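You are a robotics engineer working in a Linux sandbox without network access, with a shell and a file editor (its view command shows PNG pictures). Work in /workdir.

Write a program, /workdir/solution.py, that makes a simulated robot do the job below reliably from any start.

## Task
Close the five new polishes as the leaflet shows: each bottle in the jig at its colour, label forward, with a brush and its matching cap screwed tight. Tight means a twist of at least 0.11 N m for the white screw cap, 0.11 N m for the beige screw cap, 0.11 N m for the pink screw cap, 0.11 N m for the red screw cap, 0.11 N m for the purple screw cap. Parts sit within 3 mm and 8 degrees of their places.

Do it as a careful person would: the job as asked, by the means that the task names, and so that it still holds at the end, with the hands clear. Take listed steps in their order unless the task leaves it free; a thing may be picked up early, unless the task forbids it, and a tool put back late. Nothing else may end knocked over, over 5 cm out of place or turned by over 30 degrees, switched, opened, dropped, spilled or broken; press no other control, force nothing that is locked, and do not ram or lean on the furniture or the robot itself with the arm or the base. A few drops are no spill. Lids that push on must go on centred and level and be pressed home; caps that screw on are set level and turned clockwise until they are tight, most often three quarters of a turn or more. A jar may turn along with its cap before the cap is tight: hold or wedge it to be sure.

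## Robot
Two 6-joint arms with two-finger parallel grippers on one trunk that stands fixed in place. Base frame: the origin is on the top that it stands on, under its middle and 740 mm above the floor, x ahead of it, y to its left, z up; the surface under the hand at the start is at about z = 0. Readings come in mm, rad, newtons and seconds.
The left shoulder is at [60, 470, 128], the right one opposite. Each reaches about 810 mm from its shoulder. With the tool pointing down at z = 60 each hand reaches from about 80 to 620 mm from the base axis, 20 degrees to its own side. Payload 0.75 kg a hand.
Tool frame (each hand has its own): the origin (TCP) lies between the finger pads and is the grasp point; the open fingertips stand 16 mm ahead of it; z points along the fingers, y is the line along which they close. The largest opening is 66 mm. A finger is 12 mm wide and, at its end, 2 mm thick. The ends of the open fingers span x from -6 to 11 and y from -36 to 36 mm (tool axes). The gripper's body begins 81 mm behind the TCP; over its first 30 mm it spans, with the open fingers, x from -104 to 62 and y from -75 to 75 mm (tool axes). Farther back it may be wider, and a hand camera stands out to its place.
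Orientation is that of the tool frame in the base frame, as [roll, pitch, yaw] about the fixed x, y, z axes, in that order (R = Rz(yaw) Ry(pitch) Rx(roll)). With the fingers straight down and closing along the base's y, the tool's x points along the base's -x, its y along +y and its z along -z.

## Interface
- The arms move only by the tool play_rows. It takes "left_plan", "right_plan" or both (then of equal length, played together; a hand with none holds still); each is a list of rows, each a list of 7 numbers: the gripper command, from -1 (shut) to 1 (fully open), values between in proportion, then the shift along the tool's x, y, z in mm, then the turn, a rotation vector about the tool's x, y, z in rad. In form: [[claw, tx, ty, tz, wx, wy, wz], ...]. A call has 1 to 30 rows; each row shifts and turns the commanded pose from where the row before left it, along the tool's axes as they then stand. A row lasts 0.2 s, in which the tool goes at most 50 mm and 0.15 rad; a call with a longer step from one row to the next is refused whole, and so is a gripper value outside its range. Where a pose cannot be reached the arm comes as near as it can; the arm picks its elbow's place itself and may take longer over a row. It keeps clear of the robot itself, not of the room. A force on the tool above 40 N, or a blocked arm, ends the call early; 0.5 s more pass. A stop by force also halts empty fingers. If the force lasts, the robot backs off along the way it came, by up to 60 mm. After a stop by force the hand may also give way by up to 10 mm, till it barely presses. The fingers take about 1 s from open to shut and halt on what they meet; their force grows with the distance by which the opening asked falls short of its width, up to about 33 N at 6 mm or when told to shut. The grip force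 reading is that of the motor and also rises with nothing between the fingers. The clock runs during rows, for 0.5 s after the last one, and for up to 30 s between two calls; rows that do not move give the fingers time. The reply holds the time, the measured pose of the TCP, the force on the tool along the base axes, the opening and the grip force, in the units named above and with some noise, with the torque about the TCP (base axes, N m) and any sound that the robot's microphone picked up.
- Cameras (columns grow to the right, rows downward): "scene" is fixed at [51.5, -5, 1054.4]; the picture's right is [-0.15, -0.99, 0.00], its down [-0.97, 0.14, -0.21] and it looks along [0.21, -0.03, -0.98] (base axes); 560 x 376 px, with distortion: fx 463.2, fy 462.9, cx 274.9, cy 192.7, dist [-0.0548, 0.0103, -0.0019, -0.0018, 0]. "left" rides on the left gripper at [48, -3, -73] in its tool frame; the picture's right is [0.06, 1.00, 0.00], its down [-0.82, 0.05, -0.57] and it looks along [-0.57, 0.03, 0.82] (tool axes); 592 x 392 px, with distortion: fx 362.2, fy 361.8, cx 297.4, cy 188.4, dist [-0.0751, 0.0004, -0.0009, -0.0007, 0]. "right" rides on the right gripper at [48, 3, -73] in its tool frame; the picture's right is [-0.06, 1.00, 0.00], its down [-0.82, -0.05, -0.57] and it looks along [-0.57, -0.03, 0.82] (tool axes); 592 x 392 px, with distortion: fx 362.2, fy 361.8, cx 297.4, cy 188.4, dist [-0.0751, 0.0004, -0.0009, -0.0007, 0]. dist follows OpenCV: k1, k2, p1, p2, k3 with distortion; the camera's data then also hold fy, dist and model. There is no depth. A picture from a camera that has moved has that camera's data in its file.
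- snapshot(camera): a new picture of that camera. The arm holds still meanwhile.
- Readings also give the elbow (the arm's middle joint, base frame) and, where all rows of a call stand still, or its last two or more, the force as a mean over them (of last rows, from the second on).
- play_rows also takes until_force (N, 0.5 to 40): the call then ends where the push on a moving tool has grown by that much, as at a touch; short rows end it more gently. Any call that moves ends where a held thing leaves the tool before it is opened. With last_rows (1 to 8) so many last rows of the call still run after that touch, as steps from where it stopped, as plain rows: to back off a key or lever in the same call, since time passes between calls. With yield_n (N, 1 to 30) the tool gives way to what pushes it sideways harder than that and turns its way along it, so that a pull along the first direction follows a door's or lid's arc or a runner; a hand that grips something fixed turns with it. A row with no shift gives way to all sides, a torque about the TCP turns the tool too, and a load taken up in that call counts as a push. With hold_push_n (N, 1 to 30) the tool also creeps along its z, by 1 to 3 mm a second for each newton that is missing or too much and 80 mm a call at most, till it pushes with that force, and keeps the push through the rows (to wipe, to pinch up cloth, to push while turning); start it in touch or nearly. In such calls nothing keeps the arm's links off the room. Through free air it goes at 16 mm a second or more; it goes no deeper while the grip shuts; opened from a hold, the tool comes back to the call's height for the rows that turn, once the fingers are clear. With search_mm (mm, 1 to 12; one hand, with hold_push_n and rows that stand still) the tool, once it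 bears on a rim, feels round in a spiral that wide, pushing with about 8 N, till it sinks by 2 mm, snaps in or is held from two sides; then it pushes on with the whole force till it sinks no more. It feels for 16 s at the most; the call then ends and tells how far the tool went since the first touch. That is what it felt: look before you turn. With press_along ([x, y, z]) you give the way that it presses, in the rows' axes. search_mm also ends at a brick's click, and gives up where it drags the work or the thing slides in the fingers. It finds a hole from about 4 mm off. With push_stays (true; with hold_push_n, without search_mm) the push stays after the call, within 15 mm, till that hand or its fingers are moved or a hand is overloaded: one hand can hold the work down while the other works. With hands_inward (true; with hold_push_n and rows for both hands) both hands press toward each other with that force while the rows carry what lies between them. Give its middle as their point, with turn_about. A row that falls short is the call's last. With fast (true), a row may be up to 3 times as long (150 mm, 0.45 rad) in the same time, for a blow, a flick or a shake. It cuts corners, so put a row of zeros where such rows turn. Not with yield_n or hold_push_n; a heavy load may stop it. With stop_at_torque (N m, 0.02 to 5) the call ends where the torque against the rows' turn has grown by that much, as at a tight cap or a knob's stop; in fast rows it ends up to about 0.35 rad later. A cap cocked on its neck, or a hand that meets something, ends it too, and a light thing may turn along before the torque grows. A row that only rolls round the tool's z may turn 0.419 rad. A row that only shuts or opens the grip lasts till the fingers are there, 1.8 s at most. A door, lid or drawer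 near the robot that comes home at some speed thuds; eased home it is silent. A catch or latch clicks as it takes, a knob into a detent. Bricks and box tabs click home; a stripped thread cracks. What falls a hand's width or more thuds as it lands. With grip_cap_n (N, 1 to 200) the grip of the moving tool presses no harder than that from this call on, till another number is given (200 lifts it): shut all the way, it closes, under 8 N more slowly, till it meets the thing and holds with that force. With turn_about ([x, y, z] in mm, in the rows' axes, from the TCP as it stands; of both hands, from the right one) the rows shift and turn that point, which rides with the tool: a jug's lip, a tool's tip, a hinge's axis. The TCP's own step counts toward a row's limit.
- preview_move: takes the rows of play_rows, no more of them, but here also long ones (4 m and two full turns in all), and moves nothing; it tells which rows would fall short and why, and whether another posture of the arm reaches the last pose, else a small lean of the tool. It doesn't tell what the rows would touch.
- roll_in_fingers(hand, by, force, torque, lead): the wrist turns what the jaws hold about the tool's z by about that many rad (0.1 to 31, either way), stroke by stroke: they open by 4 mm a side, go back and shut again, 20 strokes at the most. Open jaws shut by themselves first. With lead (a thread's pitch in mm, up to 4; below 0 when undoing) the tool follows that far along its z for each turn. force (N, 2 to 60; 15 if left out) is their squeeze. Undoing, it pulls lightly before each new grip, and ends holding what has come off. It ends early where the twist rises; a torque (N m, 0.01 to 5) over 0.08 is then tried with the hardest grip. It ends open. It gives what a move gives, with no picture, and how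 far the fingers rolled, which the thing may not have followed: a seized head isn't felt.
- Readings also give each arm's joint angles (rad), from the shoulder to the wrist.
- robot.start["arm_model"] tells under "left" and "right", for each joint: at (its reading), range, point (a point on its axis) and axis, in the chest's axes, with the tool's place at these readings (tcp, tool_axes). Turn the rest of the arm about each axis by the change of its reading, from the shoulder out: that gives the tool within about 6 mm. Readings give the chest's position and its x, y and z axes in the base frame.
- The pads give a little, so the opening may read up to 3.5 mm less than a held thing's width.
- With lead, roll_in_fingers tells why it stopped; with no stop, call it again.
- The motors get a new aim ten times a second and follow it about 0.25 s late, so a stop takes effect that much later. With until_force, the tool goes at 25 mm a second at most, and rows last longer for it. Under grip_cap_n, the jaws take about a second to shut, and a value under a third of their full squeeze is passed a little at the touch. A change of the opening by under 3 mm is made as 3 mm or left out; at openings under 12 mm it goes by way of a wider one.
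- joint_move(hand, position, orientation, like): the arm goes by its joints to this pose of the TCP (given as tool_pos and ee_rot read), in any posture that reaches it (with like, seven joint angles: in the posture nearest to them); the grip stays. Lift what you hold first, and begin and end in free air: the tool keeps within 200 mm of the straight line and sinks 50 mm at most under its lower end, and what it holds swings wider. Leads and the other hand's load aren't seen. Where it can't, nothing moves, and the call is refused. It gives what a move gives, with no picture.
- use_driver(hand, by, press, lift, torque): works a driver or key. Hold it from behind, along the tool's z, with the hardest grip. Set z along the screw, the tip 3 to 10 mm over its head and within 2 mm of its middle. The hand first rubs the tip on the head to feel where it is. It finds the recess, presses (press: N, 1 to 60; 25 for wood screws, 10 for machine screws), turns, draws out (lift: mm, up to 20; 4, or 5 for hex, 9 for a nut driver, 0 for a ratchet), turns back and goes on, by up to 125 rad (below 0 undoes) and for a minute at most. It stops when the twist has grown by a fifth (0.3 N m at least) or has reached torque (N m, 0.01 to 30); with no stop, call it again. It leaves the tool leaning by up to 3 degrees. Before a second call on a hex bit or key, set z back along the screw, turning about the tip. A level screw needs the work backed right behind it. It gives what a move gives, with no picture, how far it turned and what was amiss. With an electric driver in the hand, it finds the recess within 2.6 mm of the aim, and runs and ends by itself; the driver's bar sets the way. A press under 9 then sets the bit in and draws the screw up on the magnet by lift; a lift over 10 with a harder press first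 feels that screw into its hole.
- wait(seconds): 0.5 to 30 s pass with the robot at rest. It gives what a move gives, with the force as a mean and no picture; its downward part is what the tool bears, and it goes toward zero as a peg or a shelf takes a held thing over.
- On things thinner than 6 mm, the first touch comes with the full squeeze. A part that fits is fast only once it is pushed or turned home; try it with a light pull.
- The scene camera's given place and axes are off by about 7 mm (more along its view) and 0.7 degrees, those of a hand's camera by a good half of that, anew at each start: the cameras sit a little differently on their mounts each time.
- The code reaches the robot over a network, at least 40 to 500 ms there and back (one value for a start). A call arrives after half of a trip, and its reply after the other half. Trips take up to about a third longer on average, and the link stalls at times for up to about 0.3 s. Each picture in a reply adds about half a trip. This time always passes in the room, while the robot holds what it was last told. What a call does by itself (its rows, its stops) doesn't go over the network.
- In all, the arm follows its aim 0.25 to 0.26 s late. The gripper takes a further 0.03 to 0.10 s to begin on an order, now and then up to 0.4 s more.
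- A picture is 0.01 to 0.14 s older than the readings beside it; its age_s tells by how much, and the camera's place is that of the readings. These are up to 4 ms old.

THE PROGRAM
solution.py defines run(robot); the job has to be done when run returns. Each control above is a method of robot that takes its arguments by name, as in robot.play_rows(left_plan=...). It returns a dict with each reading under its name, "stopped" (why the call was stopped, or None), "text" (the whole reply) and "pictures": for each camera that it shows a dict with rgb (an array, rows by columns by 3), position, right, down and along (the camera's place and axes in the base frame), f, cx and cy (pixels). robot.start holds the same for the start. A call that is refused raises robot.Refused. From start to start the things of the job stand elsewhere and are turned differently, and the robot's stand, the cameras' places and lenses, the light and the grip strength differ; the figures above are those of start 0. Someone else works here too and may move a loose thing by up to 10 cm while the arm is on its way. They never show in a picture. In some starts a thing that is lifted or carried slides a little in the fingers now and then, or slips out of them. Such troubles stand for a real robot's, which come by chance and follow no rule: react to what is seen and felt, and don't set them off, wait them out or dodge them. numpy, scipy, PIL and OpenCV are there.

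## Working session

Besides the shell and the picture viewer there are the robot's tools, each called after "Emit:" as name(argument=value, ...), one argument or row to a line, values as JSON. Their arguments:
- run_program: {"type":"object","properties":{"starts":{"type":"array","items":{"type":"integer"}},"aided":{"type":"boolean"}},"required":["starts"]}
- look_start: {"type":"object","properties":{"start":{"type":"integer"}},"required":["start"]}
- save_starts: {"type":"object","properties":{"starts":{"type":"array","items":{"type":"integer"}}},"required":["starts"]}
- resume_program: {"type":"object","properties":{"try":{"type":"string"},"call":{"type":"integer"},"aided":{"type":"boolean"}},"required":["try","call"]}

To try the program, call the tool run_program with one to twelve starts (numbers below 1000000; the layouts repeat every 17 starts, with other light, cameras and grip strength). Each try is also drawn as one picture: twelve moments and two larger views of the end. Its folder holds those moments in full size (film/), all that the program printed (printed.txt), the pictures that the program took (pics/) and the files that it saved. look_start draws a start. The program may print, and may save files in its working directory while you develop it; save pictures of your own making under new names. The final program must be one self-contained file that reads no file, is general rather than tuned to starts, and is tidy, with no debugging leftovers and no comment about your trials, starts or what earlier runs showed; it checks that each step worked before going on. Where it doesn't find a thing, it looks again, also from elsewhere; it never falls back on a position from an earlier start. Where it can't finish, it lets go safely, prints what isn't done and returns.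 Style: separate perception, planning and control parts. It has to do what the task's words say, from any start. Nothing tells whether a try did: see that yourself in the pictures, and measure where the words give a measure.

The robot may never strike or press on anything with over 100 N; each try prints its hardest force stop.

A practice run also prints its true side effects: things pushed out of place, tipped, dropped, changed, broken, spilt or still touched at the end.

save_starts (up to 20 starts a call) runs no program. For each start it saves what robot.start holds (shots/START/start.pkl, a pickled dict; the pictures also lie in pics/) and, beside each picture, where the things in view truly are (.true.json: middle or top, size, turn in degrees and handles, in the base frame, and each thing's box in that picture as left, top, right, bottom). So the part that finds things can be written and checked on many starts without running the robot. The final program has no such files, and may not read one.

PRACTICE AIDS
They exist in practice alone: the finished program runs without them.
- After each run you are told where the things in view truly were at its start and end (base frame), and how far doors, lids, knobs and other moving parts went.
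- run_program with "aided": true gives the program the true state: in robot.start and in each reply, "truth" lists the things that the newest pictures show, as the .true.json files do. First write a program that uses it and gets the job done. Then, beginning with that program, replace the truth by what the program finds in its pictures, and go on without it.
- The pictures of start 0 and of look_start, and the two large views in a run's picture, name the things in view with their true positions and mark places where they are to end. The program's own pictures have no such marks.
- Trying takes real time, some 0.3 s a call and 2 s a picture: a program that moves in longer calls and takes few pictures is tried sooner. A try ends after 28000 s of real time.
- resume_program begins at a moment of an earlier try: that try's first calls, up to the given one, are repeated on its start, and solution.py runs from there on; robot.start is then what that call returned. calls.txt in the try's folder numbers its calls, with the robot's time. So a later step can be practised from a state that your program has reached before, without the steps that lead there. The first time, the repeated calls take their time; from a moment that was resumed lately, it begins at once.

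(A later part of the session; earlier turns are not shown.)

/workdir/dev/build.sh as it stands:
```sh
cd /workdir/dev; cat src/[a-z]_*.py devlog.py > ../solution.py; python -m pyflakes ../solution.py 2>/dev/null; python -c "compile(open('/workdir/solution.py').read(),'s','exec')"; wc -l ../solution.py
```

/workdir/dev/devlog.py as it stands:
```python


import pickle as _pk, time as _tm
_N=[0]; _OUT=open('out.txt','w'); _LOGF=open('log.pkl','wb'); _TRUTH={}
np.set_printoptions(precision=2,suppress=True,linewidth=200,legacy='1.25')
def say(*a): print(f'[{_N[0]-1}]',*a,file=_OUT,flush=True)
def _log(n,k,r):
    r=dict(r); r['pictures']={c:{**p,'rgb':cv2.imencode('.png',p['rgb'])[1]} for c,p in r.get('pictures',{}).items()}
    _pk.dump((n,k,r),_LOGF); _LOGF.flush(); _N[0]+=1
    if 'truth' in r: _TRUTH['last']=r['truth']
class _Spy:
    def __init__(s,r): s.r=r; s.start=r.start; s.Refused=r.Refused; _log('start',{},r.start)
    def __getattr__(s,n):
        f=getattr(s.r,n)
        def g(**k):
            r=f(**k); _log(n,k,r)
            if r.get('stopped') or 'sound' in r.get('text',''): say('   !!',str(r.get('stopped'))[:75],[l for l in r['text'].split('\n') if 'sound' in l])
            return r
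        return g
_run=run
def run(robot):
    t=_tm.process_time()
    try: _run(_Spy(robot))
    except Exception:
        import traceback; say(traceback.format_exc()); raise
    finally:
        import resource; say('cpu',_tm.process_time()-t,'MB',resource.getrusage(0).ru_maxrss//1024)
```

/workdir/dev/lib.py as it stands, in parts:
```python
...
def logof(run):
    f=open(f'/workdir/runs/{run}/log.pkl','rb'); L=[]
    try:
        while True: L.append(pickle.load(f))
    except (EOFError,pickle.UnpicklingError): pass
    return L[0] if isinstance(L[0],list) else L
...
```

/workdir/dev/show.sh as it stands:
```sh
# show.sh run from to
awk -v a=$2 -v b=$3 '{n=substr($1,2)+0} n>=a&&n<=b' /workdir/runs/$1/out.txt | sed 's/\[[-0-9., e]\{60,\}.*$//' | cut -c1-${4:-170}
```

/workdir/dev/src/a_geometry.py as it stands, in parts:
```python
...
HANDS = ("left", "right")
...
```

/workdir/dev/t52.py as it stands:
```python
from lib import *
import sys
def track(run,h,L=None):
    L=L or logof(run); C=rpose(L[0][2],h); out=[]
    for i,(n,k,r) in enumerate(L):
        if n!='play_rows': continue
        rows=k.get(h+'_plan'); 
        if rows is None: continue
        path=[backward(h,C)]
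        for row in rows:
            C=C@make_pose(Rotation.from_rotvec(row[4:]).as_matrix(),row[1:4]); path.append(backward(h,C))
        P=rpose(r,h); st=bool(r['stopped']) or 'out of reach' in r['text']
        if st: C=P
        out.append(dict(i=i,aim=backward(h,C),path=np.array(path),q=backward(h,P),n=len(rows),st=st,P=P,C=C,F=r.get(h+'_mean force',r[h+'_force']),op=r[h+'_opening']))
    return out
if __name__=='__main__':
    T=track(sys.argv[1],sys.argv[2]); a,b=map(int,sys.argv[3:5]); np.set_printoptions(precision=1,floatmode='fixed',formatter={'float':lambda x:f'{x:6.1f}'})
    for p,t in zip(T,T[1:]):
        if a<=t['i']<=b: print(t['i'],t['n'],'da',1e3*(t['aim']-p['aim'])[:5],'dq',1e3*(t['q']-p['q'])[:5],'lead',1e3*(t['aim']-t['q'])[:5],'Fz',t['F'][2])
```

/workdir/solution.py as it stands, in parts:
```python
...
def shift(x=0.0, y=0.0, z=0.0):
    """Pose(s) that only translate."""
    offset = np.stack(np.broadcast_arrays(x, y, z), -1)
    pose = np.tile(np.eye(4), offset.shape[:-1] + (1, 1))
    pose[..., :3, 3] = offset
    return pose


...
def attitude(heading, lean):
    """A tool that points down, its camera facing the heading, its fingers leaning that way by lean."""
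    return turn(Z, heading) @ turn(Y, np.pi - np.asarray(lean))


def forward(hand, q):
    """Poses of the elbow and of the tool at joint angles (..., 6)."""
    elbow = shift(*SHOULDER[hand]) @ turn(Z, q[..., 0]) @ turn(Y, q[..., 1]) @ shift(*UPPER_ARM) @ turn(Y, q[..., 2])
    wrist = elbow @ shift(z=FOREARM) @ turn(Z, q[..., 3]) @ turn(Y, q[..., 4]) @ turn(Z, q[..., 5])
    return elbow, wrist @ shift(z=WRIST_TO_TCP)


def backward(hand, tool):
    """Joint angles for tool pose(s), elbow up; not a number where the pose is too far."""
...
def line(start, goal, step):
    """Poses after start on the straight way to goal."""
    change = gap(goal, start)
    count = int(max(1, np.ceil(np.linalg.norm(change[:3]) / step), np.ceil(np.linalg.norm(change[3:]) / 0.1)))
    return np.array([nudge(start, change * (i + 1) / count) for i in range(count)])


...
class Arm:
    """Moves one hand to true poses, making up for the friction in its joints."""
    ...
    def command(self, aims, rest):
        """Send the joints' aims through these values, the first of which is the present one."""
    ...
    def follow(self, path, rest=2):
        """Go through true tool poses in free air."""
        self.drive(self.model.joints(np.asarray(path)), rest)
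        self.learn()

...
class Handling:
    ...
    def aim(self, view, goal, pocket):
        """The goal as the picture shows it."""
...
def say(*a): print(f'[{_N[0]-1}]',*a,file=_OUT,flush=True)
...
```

```bash
cd /workdir/dev; sh show.sh 018_start4 60 215 190
```

```text
[60]   jig right 0.78 0.9
[62]   jig right 0.81 0.8
[64]   jig right 0.79 1.2
[66]   jig right 0.74 0.9
[68]   jig right 0.77 1.1
[70]   jig right 0.72 0.8
[72]   jig right 0.82 0.8
[74]   jig right 0.78 0.8
[76]   jig right 0.8 0.9
[76] CAL {'left': 
[76]   found white bottle [230.11 301.41  34.48] 0.75
[76]   found white cap [  37.99 -105.69   10.96] 0.96
[76]   found beige bottle [1234.84  528.08   20.23] 0.86
[76]   found beige cap [ 217.   -135.82   19.29] 1.1
[76]   found pink bottle [271.74 364.71  33.83] 0.88
[76]   found pink cap [ 180.07 -307.38   19.55] 1.09
[76]   found red bottle [292.67 322.92  34.53] 0.86
[76]   found red cap [  74.16 -131.65   11.2 ] 1.11
[76]   found purple bottle [225.24 255.88  33.99] 0.82
[76]   found purple cap [ 241.2  -220.72   24.18] 1.01
[76] MAP jig [218.87  15.7 ] 9.071858442106377 leaflet [420.67  57.19] rack [ 303.66 -220.17]
[79]   follow white bottle 0 (array([ 0.12,  0.37, -0.09]), array([-0.09, -0.  ,  0.21,  0.  , -0.06, -0.28])) 0.76
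[79]   evidence white bottle [ 0.   0.   0.  -1.6] False
[79]   follow purple bottle 0 (array([ 0.67, -0.09, -0.67]), array([-0.05,  0.05,  0.07,  0.02, -0.  ,  0.19])) 0.79
[79]   evidence purple bottle [ 0.    0.   -1.6   1.45] True
[81]   follow white bottle 1 (array([ 0.22, -0.05, -0.3 ]), array([ 0.12,  0.12, -0.09,  0.  , -0.01,  0.23])) 0.74
[81]   evidence white bottle [-1.6  0.   0.  -1.6] False
[81]   follow pink bottle 0 (array([-0.37, -0.76,  0.43]), array([-0.35, -0.37,  0.33,  0.02,  0.03,  1.85])) 0.65
[81]   evidence pink bottle [ 0.   0.   0.  -1.6] False
[81]   follow red bottle 0 (array([ 0.82,  0.69, -1.06]), array([-0.16,  0.  ,  0.04,  0.03,  0.03, -9.4 ])) 0.61
[81]   evidence red bottle [-1.6   0.    0.    0.32] False
[81]   follow purple bottle 1 (array([-0.26,  0.2 ,  0.38]), array([-0.  ,  0.01, -0.02, -0.  , -0.04,  0.19])) 0.72
[81]   evidence purple bottle [-1.17  0.   -1.6   3.  ] True
[81] MOVE purple bottle 4 left -0.0 0.0 0.0 True 3.0 [225.64 255.99  33.7 ]
[84]   follow purple bottle 2 (array([-0.03,  0.01,  0.03]), array([-0.06,  0.  , -0.05,  0.01,  0.02, -0.36])) 0.87
[86]    descend 24 1.1/35.1(-0.1,3N) 0.6/23.4(-0.6,3N) [-0.2 -0.3  0.4]
[87]   follow purple bottle 3 (array([-0.01, -0.04,  0.08]), array([-0.04, -0.01,  0.33, -0.05,  0.05, -0.22])) 0.8
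[91]    descend 0.0 0.3/17.0(-0.5,3N) 0.7/11.3(-0.0,3N) 0.8/5.2(-0.5,3N) 0.5/-0.3(-0.3,2N) [ 0.  -0.1  0.1]
[92]   gripped purple bottle 27.6 [ 0.15  0.13 -0.43  0.1  -0.18  0.02]
[92]   LOST purple bottle [225.6  255.96  33.82]
[94]      alt 0.54 0.55 [-0.33 -0.52 -0.28]
[94]   HOLD purple bottle [-0.47 -0.14 -0.26  0.08 -0.17 -0.02] 0.65 
[96]      alt 0.69 0.69 [ 0.23 -0.43 -0.32]
[96]   HOLD purple bottle [ 0.12 -0.13 -0.2   0.16 -0.19 -0.04] 0.81 
[96]   AIM [ 0.25 -0.04 -0.08] 0.83 0.11
[96]   over 26.0 [ 1.53  0.45 41.07]
[98]    descend 26.0 0.2/32.4(-1.2,-0N) 1.2/25.4(-0.6,-1N) [ 0.1 -0.1 -0. ]
[99]      alt 0.67 0.67 [ 0.17 -0.34 -0.26]
[99]   HOLD purple bottle [ 0.07 -0.09 -0.13  0.11 -0.14 -0.05] 0.79 
[99]   AIM [-0.1  -0.17 -0.23] 0.81 0.09
[99]   over 18.0 [-0.39 -0.77 25.32]
[102]    descend 18.0 0.6/23.9(+2.3,-1N) 0.3/21.7(+3.0,-0N) 1.1/18.9(+0.9,-1N) [ 0.6  0.4 -0.1]
[104]    centre 1.1/-0.0 1.3/-2.4 0.9/0.5
[105]      alt 0.67 0.67 [ 0.17 -0.32 -0.17]
[105]   HOLD purple bottle [ 0.07 -0.09 -0.1   0.08 -0.07 -0.04] 0.79 
[105]   AIM [-0.05 -0.08 -0.15] 0.79 0.09
[105]   over 18.0 [-0.81  0.38 19.31]
[106]    descend 18.0 1.7/16.3(-1.0,-2N) [ 0.6  0.4 -0.2]
[109]    centre 1.7/0.0 1.2/0.2 1.5/0.6 0.0/-0.8
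[114]    descend 0.0 0.5/10.6(+0.3,-1N) 1.1/6.9(+1.6,1N) 0.6/2.9(-0.5,-1N) 0.7/1.8(+1.8,-1N) 0.7/0.3(+2.3,-0N) [0.4 0.3 0.1]
[118]   SEAT purple bottle [-0.52 -0.43  0.6  -0.16 -0.04  0.08] 0.89
[121]   follow white bottle 2 (array([-0.16, -0.06,  0.37]), array([-0.01, -0.03,  0.2 , -0.01, -0.02,  1.07])) 0.76
[121]   evidence white bottle [ 0.94 -1.6  -1.6  -1.6 ] True
[121]   follow red bottle 1 (array([-0.76, -0.68,  0.86]), array([-0.23, -0.29, -0.25, -0.04, -0.  ,  2.17])) 0.8
[121]   evidence red bottle [-1.6 -1.  -1.6  1.6] True
[121] MOVE red bottle 3 left -0.0 0.0 0.0 True 3.0 [292.73 322.93  34.33]
[124]   follow red bottle 2 (array([0.25, 0.2 , 0.22]), array([ 0.02, -0.13, -0.38,  0.  ,  0.01, -0.28])) 0.91
[126]    descend 24 0.6/36.0(+1.1,3N) 0.4/23.4(-0.6,3N) [-0.2 -0.  -0.2]
[127]   follow red bottle 3 (array([-0.03,  0.01,  0.01]), array([-0.03,  0.02,  0.03, -0.04, -0.01, -0.08])) 0.88
[131]    descend 0.0 0.4/17.3(-0.3,3N) 0.5/11.7(+0.2,2N) 1.0/5.8(-0.1,3N) 0.6/0.1(+0.1,2N) [ 0.3 -0.3 -0.3]
[132]   gripped red bottle 27.6 [-0.25 -0.18 -0.74 -0.28  0.3   0.32]
[132]   LOST red bottle [292.95 323.14  34.56]
[134]      alt 0.59 0.59 [-1.28  1.34  0.12]
[134]   HOLD red bottle [-0.8  -0.24  0.52 -0.22 -0.23  0.02] 0.74 
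[136]      alt 0.69 0.69 [ 0.28 -0.45 -0.26]
[136]   HOLD red bottle [ 0.17 -0.08 -0.24 -0.02 -0.16 -0.01] 0.84 
[136]   AIM [ 0.25 -0.16  0.03] 0.74 0.15
[136]   over 26.0 [ 1.59  2.25 42.21]
[138]    descend 26.0 1.5/34.6(+0.5,1N) 1.6/25.2(-0.8,-1N) [-0.4 -0.3 -0.2]
[139]    centre 1.6/0.0 0.7/-0.5
[140]      alt 0.69 0.69 [0.02 0.07 0.03]
[140]   HOLD red bottle [ 0.21 -0.12 -0.31  0.02 -0.15 -0.02] 0.83 
[140]   AIM [ 0.15  0.11 -0.05] 0.66 0.2
[140]   over 18.0 [ 0.07  0.42 24.83]
[142]    descend 18.0 0.6/22.6(+1.2,-1N) 0.1/17.2(-0.8,-0N) [ 1.   0.4 -0.1]
[143]      alt 0.66 0.67 [ 0.02  0.08 -0.01]
[143]   HOLD red bottle [ 0.2  -0.07 -0.28 -0.02 -0.18 -0.01] 0.8 
[143]   AIM [ 0.01  0.   -0.15] 0.66 0.19
[143]   over 18.0 [ 0.22  0.28 17.12]
[148]    descend 0.0 1.1/13.7(+2.3,-1N) 0.1/9.8(+0.6,-0N) 0.3/5.1(+0.2,-0N) 0.6/2.5(+2.5,1N) 0.3/0.8(+0.8,4N) [-0.7 -0.2  0.1]
[152]   SEAT red bottle [-0.37 -0.73  0.73 -0.11  0.13  0.27] 0.92
[155]   follow pink bottle 1 (array([0.46, 0.6 , 0.33]), array([-0.15,  0.27,  0.17, -0.  , -0.04,  0.62])) 0.79
[155]   evidence pink bottle [-1.6  0.  -1.6  1.6] True
[155] MOVE pink bottle 2 left -0.0 0.0 0.0 True 3.0 [271.83 364.54  34.6 ]
[158]   follow pink bottle 2 (array([ 0.23,  0.34, -0.18]), array([ 0.15,  0.13,  0.01,  0.03,  0.07, -0.49])) 0.92
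[160]    descend 24 2.0/35.8(+1.5,3N) 0.3/23.5(-0.5,3N) [-0.  -0.1 -0.2]
[161]   follow pink bottle 3 (array([ 0.01, -0.  , -0.01]), array([ 0.01,  0.04,  0.12,  0.04,  0.11, -0.25])) 0.92
[166]    descend 0.0 0.9/17.0(-0.6,2N) 0.0/10.1(-1.2,2N) 0.5/6.3(+1.2,3N) 0.4/3.0(-0.2,3N) 0.6/0.0(+0.0,3N) [-0.1 -0.  -0.1]
[167]   gripped pink bottle 27.0 [-0.36  0.74 -0.44  0.03  0.03  0.27]
[167]   LOST pink bottle [272.06 364.88  34.41]
[169]      alt 0.63 0.63 [-0.77  0.26 -0.25]
[169]   HOLD pink bottle [-0.72 -0.21  0.17  0.1  -0.3  -0.01] 0.8 
[171]      alt 0.62 0.62 [ 0.07 -0.1  -0.02]
[171]   HOLD pink bottle [ 0.07 -0.06 -0.1  -0.06 -0.02 -0.01] 0.77 
[171]   AIM [-0.12  0.09  0.1 ] 0.77 0.48
[171]   over 26.0 [ 2.73 -0.36 40.69]
[173]    descend 26.0 1.0/32.5(-0.9,-1N) 0.7/26.0(+0.0,-1N) [ 0.1 -0.1 -0.3]
[174]      alt 0.65 0.65 [ 0.06 -0.12 -0.08]
[174]   HOLD pink bottle [ 0.06 -0.07 -0.12 -0.02 -0.08 -0.01] 0.8 
[174]   AIM [0.2  0.16 0.07] 0.76 0.39
[174]   over 18.0 [-0.96  0.14 26.06]
[177]    descend 18.0 0.7/23.6(+1.6,-1N) 0.7/21.9(+1.1,-0N) 1.4/15.6(-2.4,-2N) [1.  0.4 0.1]
[179]    centre 1.4/0.0 1.5/0.7 0.8/0.4
[180]      alt 0.64 0.64 [ 0.11 -0.04 -0.05]
[180]   HOLD pink bottle [ 0.11 -0.07 -0.04 -0.02 -0.05 -0.02] 0.79 
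[180]   AIM [0.08 0.04 0.15] 0.74 0.31
[180]   over 18.0 [ 0.14  1.01 15.95]
[180]    descend 18.0 [-0.  -0.   0.1]
[181]    centre 1.0/0.0 0.3/0.0
[185]    descend 0.0 0.6/9.6(-1.1,-1N) 1.2/5.4(+0.6,-1N) 0.5/0.9(+0.9,-2N) 0.3/0.3(+1.4,-1N) [0.6 0.2 0.2]
[189]   SEAT pink bottle [ 0.06  0.58  0.63 -0.2   0.16 -0.59] 0.89
[189] SETBACK the beige bottle could not be made out
[190] SETBACK the beige bottle could not be made out
[190] SETBACK the beige bottle could not be made out
[190] SETBACK the beige bottle could not be made out
[190] SETBACK the beige bottle could not be made out
[190] SKIP
[190] MOVE white bottle 0 left -0.0 0.0 0.0 True 3.0 [230.29 301.67  34.45]
[192]   follow white bottle 3 (array([-0.05, -0.02, -0.04]), array([-0.11,  0.  , -0.07, -0.01, -0.04,  0.16])) 0.73
[195]    descend 24 0.5/34.7(+0.1,2N) 1.0/25.0(+1.0,3N) 1.0/23.2(+0.1,2N) [0.1 0.  0.2]
[196]   follow white bottle 4 (array([ 0.02,  0.  , -0.16]), array([-0.17, -0.01,  0.31, -0.  , -0.09,  0.18])) 0.71
[201]    descend 0.0 0.9/17.4(-0.1,3N) 0.2/11.2(-0.4,3N) 1.1/6.3(+0.7,2N) 0.2/2.8(-0.3,3N) 0.4/0.1(+0.1,3N) [ 0.1 -0.   0.1]
[202]   gripped white bottle 27.0 [ 0.2   0.4  -0.94 -0.07  0.02 -0.09]
[202]   LOST white bottle [230.26 301.65  34.26]
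[204]      alt 0.54 0.54 [-0.52  0.07  0.  ]
[204]   HOLD white bottle [-0.44 -0.31 -0.06 -0.04 -0.06 -0.02] 0.67 
[206]      alt 0.58 0.58 [-0.12  0.14 -0.02]
[206]   HOLD white bottle [-0.12  0.02  0.14 -0.1  -0.02 -0.01] 0.71 
[206]   AIM [-0.16 -0.04  0.07] 0.71 0.3
[206]   over 26.0 [ 0.95  2.45 41.88]
[209]    descend 26.0 3.0/35.9(+2.0,2N) 0.8/29.9(-1.0,2N) 1.5/21.5(-4.5,1N) [-0.3 -0.3 -0.2]
[210]    centre 1.5/0.0 0.7/-0.6
[211]      alt 0.64 0.64 [-0.08  0.1   0.02]
[211]   HOLD white bottle [-0.08  0.    0.1  -0.01  0.02 -0.03] 0.78 
[211]   AIM [0.07 0.21 0.01] 0.71 0.23
[211]   over 18.0 [-0.89  0.2  20.98]
[212]    descend 18.0 0.9/18.8(+0.8,2N) [-0.   0.   0.2]
[213]    centre 0.9/-0.0 0.6/-0.7
[214]      alt 0.63 0.63 [ 0.11 -0.23 -0.15]
[214]   HOLD white bottle [ 0.   -0.02  0.02 -0.01 -0.06 -0.04] 0.75 
[214]   AIM [0.01 0.29 0.03] 0.72 0.21
[214]   over 18.0 [ 0.47  0.43 18.18]
```

```bash
cd /workdir/dev; for r in 018_start1000 018_start1002 018_start2001 018_start2002; do echo == $r; grep -E "DROP|FELL|NOT SEEN|Traceback" ../runs/$r/out.txt | sed -e "s/'box'.*//" | cut -c1-230; done
```

```text
== 018_start1000
[96] DROP white bottle 4 15 [191.77 211.37 114.95]
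[100] FELL white bottle {'name': 'square white bottle', 'centre': [183.0, 239.0, 34.0], 'size': [28.0, 28.0, 51.0], 'yaw': -171.0, 'tilt': 0, 'foot_top_z': [8.0, 59.0]}
[134] DROP pink bottle 6 11 [228.64 139.87 113.73]
[138] FELL pink bottle {'name': 'square pink bottle', 'centre': [218.0, 220.0, 34.0], 'size': [28.0, 28.0, 51.0], 'yaw': -92.0, 'tilt': 0, 'foot_top_z': [8.0, 59.0]}
[166] DROP red bottle 12 14 [241.69 -16.39 103.93]
[170] FELL red bottle {'name': 'square red bottle', 'centre': [266.0, 47.0, 26.0], 'size': [28.0, 28.0, 51.0], 'yaw': -89.0, 'tilt': 0, 'foot_top_z': [0.0, 51.0]}
[223] DROP brush 11 17 [270.75 -28.2  199.42]
[226] FELL brush {'name': 'polish brush', 'centre': [285.0, -85.0, 4.0], 'size': [12.0, 12.0, 51.0], 'yaw': -23.0, 'tilt': 84, 'foot_top_z': [-6.0, 15.0]}
[252] DROP brush 22 26 [231.86   6.97 152.55]
[255] FELL brush {'name': 'polish brush', 'centre': [309.0, -44.0, 4.0], 'size': [12.0, 12.0, 51.0], 'yaw': -100.0, 'tilt': 84, 'foot_top_z': [-5.0, 14.0]}
[285] DROP brush 13 26 [ 232.57 -132.85  151.28]
[288] FELL brush {'name': 'polish brush', 'centre': [234.0, -156.0, 26.0], 'size': [12.0, 12.0, 51.0], 'yaw': -175.0, 'tilt': 1, 'foot_top_z': [0.0, 51.0]}
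[315] DROP brush 6 28 [ 217.97 -199.84  145.97]
[318] FELL brush {'name': 'polish brush', 'centre': [220.0, -211.0, 79.0], 'size': [12.0, 12.0, 51.0], 'yaw': -119.0, 'tilt': 0, 'foot_top_z': [53.0, 104.0]}
[355] DROP white cap 5 24 [ 304.74 -376.49  161.53]
[358] FELL white cap {'name': 'white screw cap', 'centre': [225.0, -504.0, 16.0], 'size': [22.0, 22.0, 32.0], 'yaw': 29.0, 'tilt': 180, 'foot_top_z': [0.0, 32.0]}
[380] DROP beige cap 8 14 [198.77 -25.46 119.51]
[384] FELL beige cap {'name': 'beige screw cap', 'centre': [211.0, -56.0, 29.0], 'size': [22.0, 22.0, 32.0], 'yaw': 143.0, 'tilt': 49, 'foot_top_z': [9.0, 49.0]}
[409] DROP red cap 8 14 [ 166.77 -112.91  110.71]
[413] FELL red cap {'name': 'red screw cap', 'centre': [65.0, -7.0, 11.0], 'size': [22.0, 22.0, 32.0], 'yaw': -66.0, 'tilt': 90, 'foot_top_z': [-5.0, 26.0]}
== 018_start1002
[97] DROP white bottle 5 8 [214.53 234.16 114.11]
[101] FELL white bottle {'name': 'square white bottle', 'centre': [225.0, 287.0, 34.0], 'size': [28.0, 28.0, 51.0], 'yaw': -86.0, 'tilt': 0, 'foot_top_z': [8.0, 59.0]}
[126] DROP beige bottle 2 5 [268.57 196.99  82.05]
[130] FELL beige bottle {'name': 'square beige bottle', 'centre': [295.0, 256.0, 34.0], 'size': [28.0, 28.0, 51.0], 'yaw': -86.0, 'tilt': 0, 'foot_top_z': [8.0, 59.0]}
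[154] DROP pink bottle 9 11 [256.36 133.33  98.59]
[158] FELL pink bottle {'name': 'square pink bottle', 'centre': [267.0, 195.0, 26.0], 'size': [28.0, 28.0, 51.0], 'yaw': -78.0, 'tilt': 0, 'foot_top_z': [0.0, 51.0]}
[179] DROP red bottle 5 13 [312.19 233.34 123.4 ]
[183] FELL red bottle {'name': 'square red bottle', 'centre': [305.0, 290.0, 34.0], 'size': [28.0, 28.0, 51.0], 'yaw': -89.0, 'tilt': 0, 'foot_top_z': [8.0, 59.0]}
[207] DROP purple bottle 10 11 [271.22 -12.57  95.26]
[211] FELL purple bottle {'name': 'square purple bottle', 'centre': [344.0, 68.0, 14.0], 'size': [28.0, 28.0, 51.0], 'yaw': -54.0, 'tilt': 90, 'foot_top_z': [0.0, 28.0]}
[240] DROP brush 17 22 [273.68  86.12 128.56]
[243] FELL brush {'name': 'polish brush', 'centre': [254.0, 122.0, 4.0], 'size': [12.0, 12.0, 51.0], 'yaw': -143.0, 'tilt': 84, 'foot_top_z': [-5.0, 14.0]}
[271] DROP brush 9 14 [292.1   17.82 160.34]
[274] FELL brush {'name': 'polish brush', 'centre': [315.0, -23.0, 4.0], 'size': [12.0, 12.0, 51.0], 'yaw': -6.0, 'tilt': 84, 'foot_top_z': [-6.0, 15.0]}
[302] DROP brush 9 22 [306.28 -88.95 156.51]
[305] FELL brush {'name': 'polish brush', 'centre': [361.0, -108.0, 4.0], 'size': [12.0, 12.0, 51.0], 'yaw': 98.0, 'tilt': 84, 'foot_top_z': [-5.0, 14.0]}
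[331] DROP brush 14 17 [261.58  -3.07 143.29]
[334] FELL brush {'name': 'polish brush', 'centre': [246.0, -111.0, 9.0], 'size': [12.0, 12.0, 51.0], 'yaw': 160.0, 'tilt': 97, 'foot_top_z': [-2.0, 19.0]}
[360] DROP brush 9 24 [ 290.23 -100.93  128.99]
[363] FELL brush {'name': 'polish brush', 'centre': [376.0, -104.0, 6.0], 'size': [12.0, 12.0, 51.0], 'yaw': 166.0, 'tilt': 91, 'foot_top_z': [-1.0, 13.0]}
[384] DROP white cap 2 27 [ 200.52 -282.38  110.81]
[388] FELL white cap {'name': 'white screw cap', 'centre': [185.0, -264.0, 19.0], 'size': [22.0, 22.0, 32.0], 'yaw': 45.0, 'tilt': 90, 'foot_top_z': [6.0, 32.0]}
[411] DROP beige cap 12 20 [180.88  50.48 113.23]
[415] FELL beige cap {'name': 'beige screw cap', 'centre': [129.0, -1.0, 11.0], 'size': [22.0, 22.0, 32.0], 'yaw': -70.0, 'tilt': 90, 'foot_top_z': [-4.0, 27.0]}
[443] DROP pink cap 6 15 [ 160.37 -132.23   78.91]
[447] FELL pink cap {'name': 'pink screw cap', 'centre': [194.0, -183.0, 19.0], 'size': [22.0, 22.0, 32.0], 'yaw': -61.0, 'tilt': 90, 'foot_top_z': [6.0, 32.0]}
[472] DROP red cap 4 19 [116.46 -71.86  92.06]
[476] FELL red cap {'name': 'red screw cap', 'centre': [175.0, -54.0, 11.0], 'size': [22.0, 22.0, 32.0], 'yaw': 148.0, 'tilt': 90, 'foot_top_z': [-3.0, 26.0]}
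== 018_start2001
[264] DROP brush 1 14 [ 353.01 -287.05  139.43]
[267] FELL brush {'name': 'polish brush', 'centre': [353.0, -292.0, 38.0], 'size': [12.0, 12.0, 51.0], 'yaw': -82.0, 'tilt': 0, 'foot_top_z': [12.0, 63.0]}
[292] DROP brush 20 45 [ 329.38 -118.2   150.85]
[295] FELL brush {'name': 'polish brush', 'centre': [330.0, -153.0, 12.0], 'size': [12.0, 12.0, 51.0], 'yaw': -171.0, 'tilt': 84, 'foot_top_z': [3.0, 22.0]}
[320] DROP brush 11 45 [ 357.16 -150.08  151.19]
[323] FELL brush {'name': 'polish brush', 'centre': [233.0, -207.0, 12.0], 'size': [12.0, 12.0, 51.0], 'yaw': 169.0, 'tilt': 84, 'foot_top_z': [3.0, 22.0]}
[349] DROP brush 3 14 [ 363.25 -142.9   142.75]
[352] FELL brush {'name': 'polish brush', 'centre': [353.0, -182.0, 38.0], 'size': [12.0, 12.0, 51.0], 'yaw': -90.0, 'tilt': 0, 'foot_top_z': [12.0, 63.0]}
[379] DROP brush 12 23 [374.95 -17.28 125.59]
[382] FELL brush {'name': 'polish brush', 'centre': [478.0, -91.0, 4.0], 'size': [12.0, 12.0, 51.0], 'yaw': -179.0, 'tilt': 84, 'foot_top_z': [-5.0, 14.0]}
[407] DROP white cap 10 20 [ 218.56 -107.13   73.36]
[411] FELL white cap {'name': 'white screw cap', 'centre': [249.0, -141.0, 19.0], 'size': [22.0, 22.0, 32.0], 'yaw': 8.0, 'tilt': 90, 'foot_top_z': [5.0, 33.0]}
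[435] DROP beige cap 1 30 [186.66 -75.    49.4 ]
[439] FELL beige cap {'name': 'beige screw cap', 'centre': [264.0, -62.0, 11.0], 'size': [22.0, 22.0, 32.0], 'yaw': -47.0, 'tilt': 90, 'foot_top_z': [-2.0, 24.0]}
[466] DROP pink cap 24 24 [191.06 140.18  55.45]
[472] FELL pink cap {'name': 'pink screw cap', 'centre': [296.0, 194.0, 11.0], 'size': [22.0, 22.0, 32.0], 'yaw': 122.0, 'tilt': 90, 'foot_top_z': [-2.0, 24.0]}
[499] DROP red cap 8 24 [ 255.57 -134.79  103.62]
[503] FELL red cap {'name': 'red screw cap', 'centre': [135.0, -56.0, 11.0], 'size': [22.0, 22.0, 32.0], 'yaw': -166.0, 'tilt': 90, 'foot_top_z': [-4.0, 27.0]}
== 018_start2002
[291] DROP brush 9 10 [252.7  -48.41 137.41]
[294] FELL brush {'name': 'polish brush', 'centre': [225.0, -178.0, 12.0], 'size': [12.0, 12.0, 51.0], 'yaw': -42.0, 'tilt': 84, 'foot_top_z': [2.0, 23.0]}
[319] DROP brush 8 8 [255.64   9.35 132.44]
[323] FELL brush {'name': 'polish brush', 'centre': [258.0, -90.0, 20.0], 'size': [12.0, 12.0, 51.0], 'yaw': 44.0, 'tilt': 129, 'foot_top_z': [-2.0, 41.0]}
[351] DROP brush 3 17 [ 312.32 -158.84  141.07]
[354] FELL brush {'name': 'polish brush', 'centre': [226.0, -247.0, 12.0], 'size': [12.0, 12.0, 51.0], 'yaw': -47.0, 'tilt': 84, 'foot_top_z': [3.0, 22.0]}
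[379] DROP brush 16 16 [269.42 106.66 134.39]
[382] FELL brush {'name': 'polish brush', 'centre': [389.0, 129.0, 4.0], 'size': [12.0, 12.0, 51.0], 'yaw': 90.0, 'tilt': 84, 'foot_top_z': [-6.0, 15.0]}
[413] DROP brush 10 10 [273.73 157.51 132.74]
[416] FELL brush {'name': 'polish brush', 'centre': [324.0, 98.0, 4.0], 'size': [12.0, 12.0, 51.0], 'yaw': -169.0, 'tilt': 84, 'foot_top_z': [-5.0, 14.0]}
[447] DROP white cap 17 25 [ 250.51 -128.78  115.08]
[451] FELL white cap {'name': 'white screw cap', 'centre': [252.0, -105.0, 11.0], 'size': [22.0, 22.0, 32.0], 'yaw': 97.0, 'tilt': 90, 'foot_top_z': [-3.0, 24.0]}
[473] DROP beige cap 10 30 [ 194.73 -145.15   75.48]
[477] FELL beige cap {'name': 'beige screw cap', 'centre': [99.0, -326.0, 11.0], 'size': [22.0, 22.0, 32.0], 'yaw': -92.0, 'tilt': 90, 'foot_top_z': [-3.0, 24.0]}
[499] Traceback (most recent call last):
```

```bash
cd /workdir/dev; cat > t53.py <<'EOF'
from t52 import *
import pickle
D=[]
for s in (1,2,3,4,6,7,9):
    run=f'018_start{s}'; L=logof(run)
    for h in HANDS:
        T=track(run,h,L)
        for t in T: t['t']=L[t['i']][2]['t']; t['k']={k:v for k,v in L[t['i']][1].items() if 'plan' not in k}
        D.append((run,h,T))
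pickle.dump(D,open('tracks.pkl','wb'))
print(L[100][2]['text'] if L[100][0]=='play_rows' else L[101][2]['text'])
EOF
python t53.py; python t52.py 018_start4 left 95 116; python t52.py 018_start4 left 204 220
```

```text
t: 192.9
left_tool_pos: [363.6, -108.1, 77.5]
left_ee_rot: [-3.123, 0.497, 2.056]
left_force: [0.7, -2.5, 2.0]
left_mean force: [0.61, -1.83, 1.85]
left_moment: [0.12, 0.04, 0.0]
left_opening: 27.4
left_grasp_force: 33.5
left_joint angles: [1.08, 0.819, 0.0, 0.873, 0.028, 0.953, -0.021]
left_elbow: [181.9, 241.0, 289.1]
right_tool_pos: [245.2, -439.1, 218.3]
right_ee_rot: [3.131, -0.017, -3.117]
right_force: [0.3, 0.9, 0.8]
right_mean force: [0.56, 0.13, 0.16]
right_moment: [-0.04, 0.01, -0.01]
right_opening: 65.9
right_grasp_force: 0.1
right_joint angles: [0.152, -0.56, 0.0, 2.117, 0.012, 1.602, 0.127]
right_elbow: [-48.1, -485.8, 414.1]
left joints allow a turn about the tool's z of: [2.967, -2.967]
chest position: [0.1, 0.1, 127.8]
chest axes: [[1.0, 0.0, 0.0], [0.0, 1.0, 0.0], [0.0, 0.0, 1.0]]
95 17 da [ -89.0  734.0 -1086.6   -9.1  375.9] dq [ -84.7  722.0 -1092.5   -7.1  380.7] lead [  -3.1    0.6   -3.5   -2.4    4.6] Fz -1.76
97 3 da [  -1.1   18.2    0.2   -4.1   -5.2] dq [  -2.9   17.8   -1.1    0.3   -2.6] lead [  -1.4    1.1   -2.2   -6.8    1.9] Fz -0.07
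98 3 da [   4.2  -37.4   47.0   -4.4  -48.2] dq [   0.9   -9.4   40.1   -7.5  -50.3] lead [   2.0  -26.9    4.7   -3.6    4.0] Fz -1.01
100 3 da [  -0.2   -0.1   12.6    5.6  -15.1] dq [   0.6   -1.0    6.5   -0.7   -7.4] lead [   1.2  -25.9   10.7    2.7   -3.7] Fz -0.8
101 3 da [  -0.8   -0.1   11.9    0.0  -15.3] dq [   0.1   -1.4   10.0    1.3  -11.2] lead [   0.3  -24.6   12.6    1.5   -7.8] Fz -0.42
102 3 da [  -0.9    0.1   12.4    3.0  -16.8] dq [  -0.5   -0.3   10.2    4.5  -18.1] lead [  -0.0  -24.2   14.7   -0.0   -6.4] Fz -0.67
103 3 da [  -0.3    0.0   -0.0   -1.6    7.0] dq [   0.8   -0.6    9.3   -1.8   -2.6] lead [  -1.2  -23.7    5.5    0.2    3.2] Fz -1.58
104 3 da [  -1.1   -7.6   -0.2    0.2   -6.0] dq [  -3.2   -5.8    0.2    3.1    0.2] lead [   0.9  -25.4    5.1   -2.8   -3.0] Fz -2.89
106 3 da [   4.2    0.0   15.9   -1.9  -11.6] dq [   2.9   -1.3   12.6   -0.6  -13.3] lead [   2.2  -24.1    8.3   -4.1   -1.3] Fz -1.79
107 3 da [  -3.8   -0.0    0.0   -1.4   -6.5] dq [  -0.4   -1.0    1.2    0.8   -3.9] lead [  -1.1  -23.1    7.2   -6.3   -4.0] Fz -1.42
108 3 da [  -0.8   41.8  -36.3   -2.0   31.6] dq [  -1.3   10.5  -19.7   -7.1   19.6] lead [  -0.6    8.2   -9.4   -1.2    8.1] Fz -1.53
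109 3 da [   0.7    6.8   -9.8    6.5    9.1] dq [   0.4   11.7  -15.7    5.6   14.8] lead [  -0.4    3.3   -3.5   -0.3    2.4] Fz -1.2
110 3 da [   0.2   11.5    0.1   -0.6   -5.7] dq [   0.4   12.0   -4.0    0.8    1.4] lead [  -0.6    2.8    0.6   -1.7   -4.7] Fz -0.71
111 3 da [  -0.2   10.8   -0.1   -1.3   -5.8] dq [   0.2    8.5   -2.3    0.0   -6.1] lead [  -1.0    5.1    2.7   -3.0   -4.3] Fz 0.87
112 3 da [  -0.3  -39.4   34.9   -1.4  -35.4] dq [  -0.9   -9.6   30.7   -1.2  -35.5] lead [  -0.4  -24.7    7.0   -3.2   -4.2] Fz -1.49
113 3 da [   0.6    0.0   10.1   -0.2  -12.1] dq [   0.5   -0.2    4.2    0.3   -6.4] lead [  -0.3  -24.4   12.9   -3.8   -9.9] Fz -0.75
114 3 da [   0.1    0.0    7.3   -0.6  -10.0] dq [  -0.3   -2.5    9.7    0.1  -12.7] lead [   0.0  -21.9   10.4   -4.5   -7.3] Fz -0.4
115 3 da [   0.1   11.0   -5.1    1.5    1.5] dq [   0.3   -0.2    0.1   -0.0    0.1] lead [  -0.1  -10.6    5.3   -3.0   -5.9] Fz 0.07
116 4 da [   0.0    0.0    0.0    0.0    0.0] dq [  -0.2   -0.8    1.4    0.4   -5.0] lead [   0.1   -9.8    3.9   -3.4   -0.9] Fz -0.23
205 14 da [-680.4  714.8 -981.9  -10.3  294.2] dq [-681.4  702.0 -991.8    3.3  317.7] lead [   1.5    2.3   -1.7  -10.3   -4.8] Fz -1.53
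207 3 da [   3.7    0.1   35.1   -7.7  -47.3] dq [   4.8    1.0   18.7   -3.3  -41.2] lead [   0.5    1.3   14.7  -14.7  -10.9] Fz 1.78
208 3 da [  -5.7    2.3   13.6   -4.3  -14.5] dq [  -2.8    4.0   14.3   -2.9  -17.4] lead [  -2.4   -0.4   14.0  -16.1   -8.0] Fz 1.86
209 3 da [  -1.0    9.8    7.9   -1.4  -11.8] dq [  -1.2    9.9   13.2   -6.3  -17.3] lead [  -2.3   -0.5    8.6  -11.3   -2.5] Fz 1.03
210 3 da [   0.3    0.0    0.0    4.9   -5.7] dq [  -1.6   -0.8    3.3    6.7   -6.2] lead [  -0.3    0.3    5.3  -13.0   -2.0] Fz 1.32
212 3 da [   2.5    2.8   10.9   -0.2  -11.7] dq [  -0.3    1.2    5.8    0.3   -9.1] lead [   2.4    1.9   10.4  -13.6   -4.5] Fz 1.82
213 3 da [   2.2    0.0    0.0   -0.5   -0.9] dq [   3.9   -0.1    2.6   -2.0   -2.8] lead [   0.7    2.0    7.8  -12.1   -2.6] Fz 2.23
215 3 da [  -4.4    8.0    5.3    1.6  -10.9] dq [   0.8    5.7    7.1   -1.8  -12.9] lead [  -4.6    4.4    6.0   -8.7   -0.7] Fz 2.09
216 3 da [  -2.7    8.1    3.7    3.4   -9.9] dq [  -2.7    8.1    0.2    2.2   -7.8] lead [  -4.6    4.3    9.5   -7.4   -2.8] Fz 2.36
217 3 da [  -0.0    5.3    8.2    1.2  -12.3] dq [  -0.4    2.6   12.6    2.8  -18.2] lead [  -4.3    7.1    5.1   -9.0    3.1] Fz 2.06
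218 3 da [   0.4    9.0    3.6   -1.6   -8.8] dq [  -0.4    9.5   -1.0   -0.1   -3.7] lead [  -3.4    6.6    9.7  -10.5   -2.0] Fz 5.2
219 3 da [   0.3  -12.7   -5.1    1.5    1.6] dq [   0.0    0.0    0.0    0.0    0.0] lead [  -3.2   -6.1    4.6   -9.0   -0.4] Fz -0.35
220 4 da [   0.0    0.0    0.0    0.0    0.0] dq [   0.0    0.0    0.0    0.0    0.0] lead [  -3.2   -6.1    4.6   -9.0   -0.4] Fz -0.48
```

```bash
cd /workdir/dev; cat > exp3.py <<'EOF'


def _run(robot):
    arm=Arm(robot,'left')
    goal=shift(300,60,150)@attitude(-1.0,0.0)
    arm.follow(line(arm.pose,goal,30),rest=3)
    def stairs(j,d,n):
        for i in range(n):
            a=arm.aim.copy(); a[j]+=d
            arm.command([arm.aim,a],2)
    for j,d,n in ((4,1,14),(4,-1,20),(2,2,20),(2,-2,30),(1,2,25),(1,-2,35),(0,1,12),(0,-1,16),(3,1,12),(3,-1,16)):
        say('stairs',j,d,n); stairs(j,d*1e-3,n)
    for dz,n in ((-1,30),(1,30),(-3,12)):
        say('down',dz)
        for i in range(n):
            arm.command([arm.aim,backward('left',shift(z=dz)@forward('left',arm.aim)[1])],2)
EOF
sh build.sh; cat exp3.py >> ../solution.py
```

```text
1833 ../solution.py
```

Emit:
run_program(
  starts=[0,4],
  aided=true,
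)

```text
start 0: the program ran to its end; ended at 379 s after 273 calls; force stops 0; side effects: none; picture: runs/019_start0/film.png
truly, at the start (base frame, mm): capping jig middle [300.0, 0.0, 12.0], turned -90.0 degrees; square white bottle middle [274.0, 268.0, 34.0], turned -90.0 degrees; polish brush middle [353.0, -194.0, 38.0], turned -90.0 degrees; square beige bottle middle [346.0, 206.0, 34.0], turned -90.0 degrees; polish brush middle [353.0, -231.0, 38.0], turned -90.0 degrees; square pink bottle middle [299.0, 327.0, 34.0], turned -11.0 degrees; polish brush middle [353.0, -268.0, 38.0], turned -90.0 degrees; square red bottle middle [322.0, 264.0, 34.0], turned -15.0 degrees; polish brush middle [353.0, -305.0, 38.0], turned -90.0 degrees; square purple bottle middle [274.0, 206.0, 34.0], turned -90.0 degrees; polish brush middle [353.0, -342.0, 38.0], turned -90.0 degrees; white screw cap middle [167.0, -364.0, 11.0], turned 11.0 degrees; beige screw cap middle [185.0, -128.0, 11.0], turned 110.0 degrees; pink screw cap middle [354.0, -421.0, 11.0], turned 170.0 degrees; red screw cap middle [166.0, -220.0, 11.0], turned 17.0 degrees; purple screw cap middle [283.0, -280.0, 19.0], turned 10.0 degrees
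truly, at the end (base frame, mm): capping jig middle [300.0, 0.0, 12.0], turned -90.0 degrees; polish brush middle [353.0, -194.0, 38.0], turned -90.0 degrees; square beige bottle middle [346.0, 206.0, 34.0], turned -90.0 degrees; polish brush middle [353.0, -231.0, 38.0], turned -90.0 degrees; square pink bottle middle [299.0, 327.0, 34.0], turned -11.0 degrees; polish brush middle [353.0, -268.0, 38.0], turned -90.0 degrees; square red bottle middle [322.0, 264.0, 34.0], turned -15.0 degrees; polish brush middle [353.0, -305.0, 38.0], turned -90.0 degrees; square purple bottle middle [274.0, 206.0, 34.0], turned -90.0 degrees; polish brush middle [353.0, -342.0, 38.0], turned -90.0 degrees; white screw cap middle [167.0, -364.0, 11.0], turned 11.0 degrees; beige screw cap middle [185.0, -128.0, 11.0], turned 110.0 degrees; pink screw cap middle [354.0, -421.0, 11.0], turned 170.0 degrees; red screw cap middle [166.0, -220.0, 11.0], turned 17.0 degrees; purple screw cap middle [283.0, -280.0, 19.0], turned 10.0 degrees; cap board middle [310.0, -268.0, 27.0], turned -90.0 degrees

start 4: the program ran to its end; ended at 394 s after 273 calls; force stops 0; side effects: none; picture: runs/019_start4/film.png
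truly, at the start (base frame, mm): capping jig middle [217.0, 18.0, 12.0], turned 9.0 degrees; square white bottle middle [227.0, 304.0, 34.0], turned 82.0 degrees; polish brush middle [303.0, -144.0, 38.0], turned -90.0 degrees; square beige bottle middle [306.0, 281.0, 34.0], turned -60.0 degrees; polish brush middle [303.0, -181.0, 38.0], turned -90.0 degrees; square pink bottle middle [268.0, 367.0, 34.0], turned -83.0 degrees; polish brush middle [303.0, -218.0, 38.0], turned -90.0 degrees; square red bottle middle [289.0, 326.0, 34.0], turned -86.0 degrees; polish brush middle [303.0, -255.0, 38.0], turned -90.0 degrees; square purple bottle middle [222.0, 258.0, 34.0], turned -86.0 degrees; polish brush middle [303.0, -292.0, 38.0], turned -90.0 degrees; white screw cap middle [37.0, -104.0, 11.0], turned 177.0 degrees; beige screw cap middle [216.0, -133.0, 19.0], turned -53.0 degrees; pink screw cap middle [180.0, -305.0, 19.0], turned 49.0 degrees; red screw cap middle [73.0, -130.0, 11.0], turned 176.0 degrees; purple screw cap middle [240.0, -218.0, 24.0], turned -90.0 degrees
truly, at the end (base frame, mm): capping jig middle [217.0, 18.0, 12.0], turned 9.0 degrees; square white bottle middle [227.0, 304.0, 34.0], turned 82.0 degrees; polish brush middle [303.0, -144.0, 38.0], turned -90.0 degrees; square beige bottle middle [306.0, 281.0, 34.0], turned -60.0 degrees; polish brush middle [303.0, -181.0, 38.0], turned -90.0 degrees; square pink bottle middle [268.0, 367.0, 34.0], turned -83.0 degrees; polish brush middle [303.0, -218.0, 38.0], turned -90.0 degrees; square red bottle middle [289.0, 326.0, 34.0], turned -86.0 degrees; polish brush middle [303.0, -255.0, 38.0], turned -90.0 degrees; square purple bottle middle [222.0, 258.0, 34.0], turned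 -86.0 degrees; polish brush middle [303.0, -292.0, 38.0], turned -90.0 degrees; white screw cap middle [37.0, -104.0, 11.0], turned 177.0 degrees; beige screw cap middle [216.0, -133.0, 19.0], turned -53.0 degrees; pink screw cap middle [180.0, -305.0, 19.0], turned 49.0 degrees; red screw cap middle [73.0, -130.0, 11.0], turned 176.0 degrees; purple screw cap middle [240.0, -218.0, 24.0], turned -90.0 degrees
```

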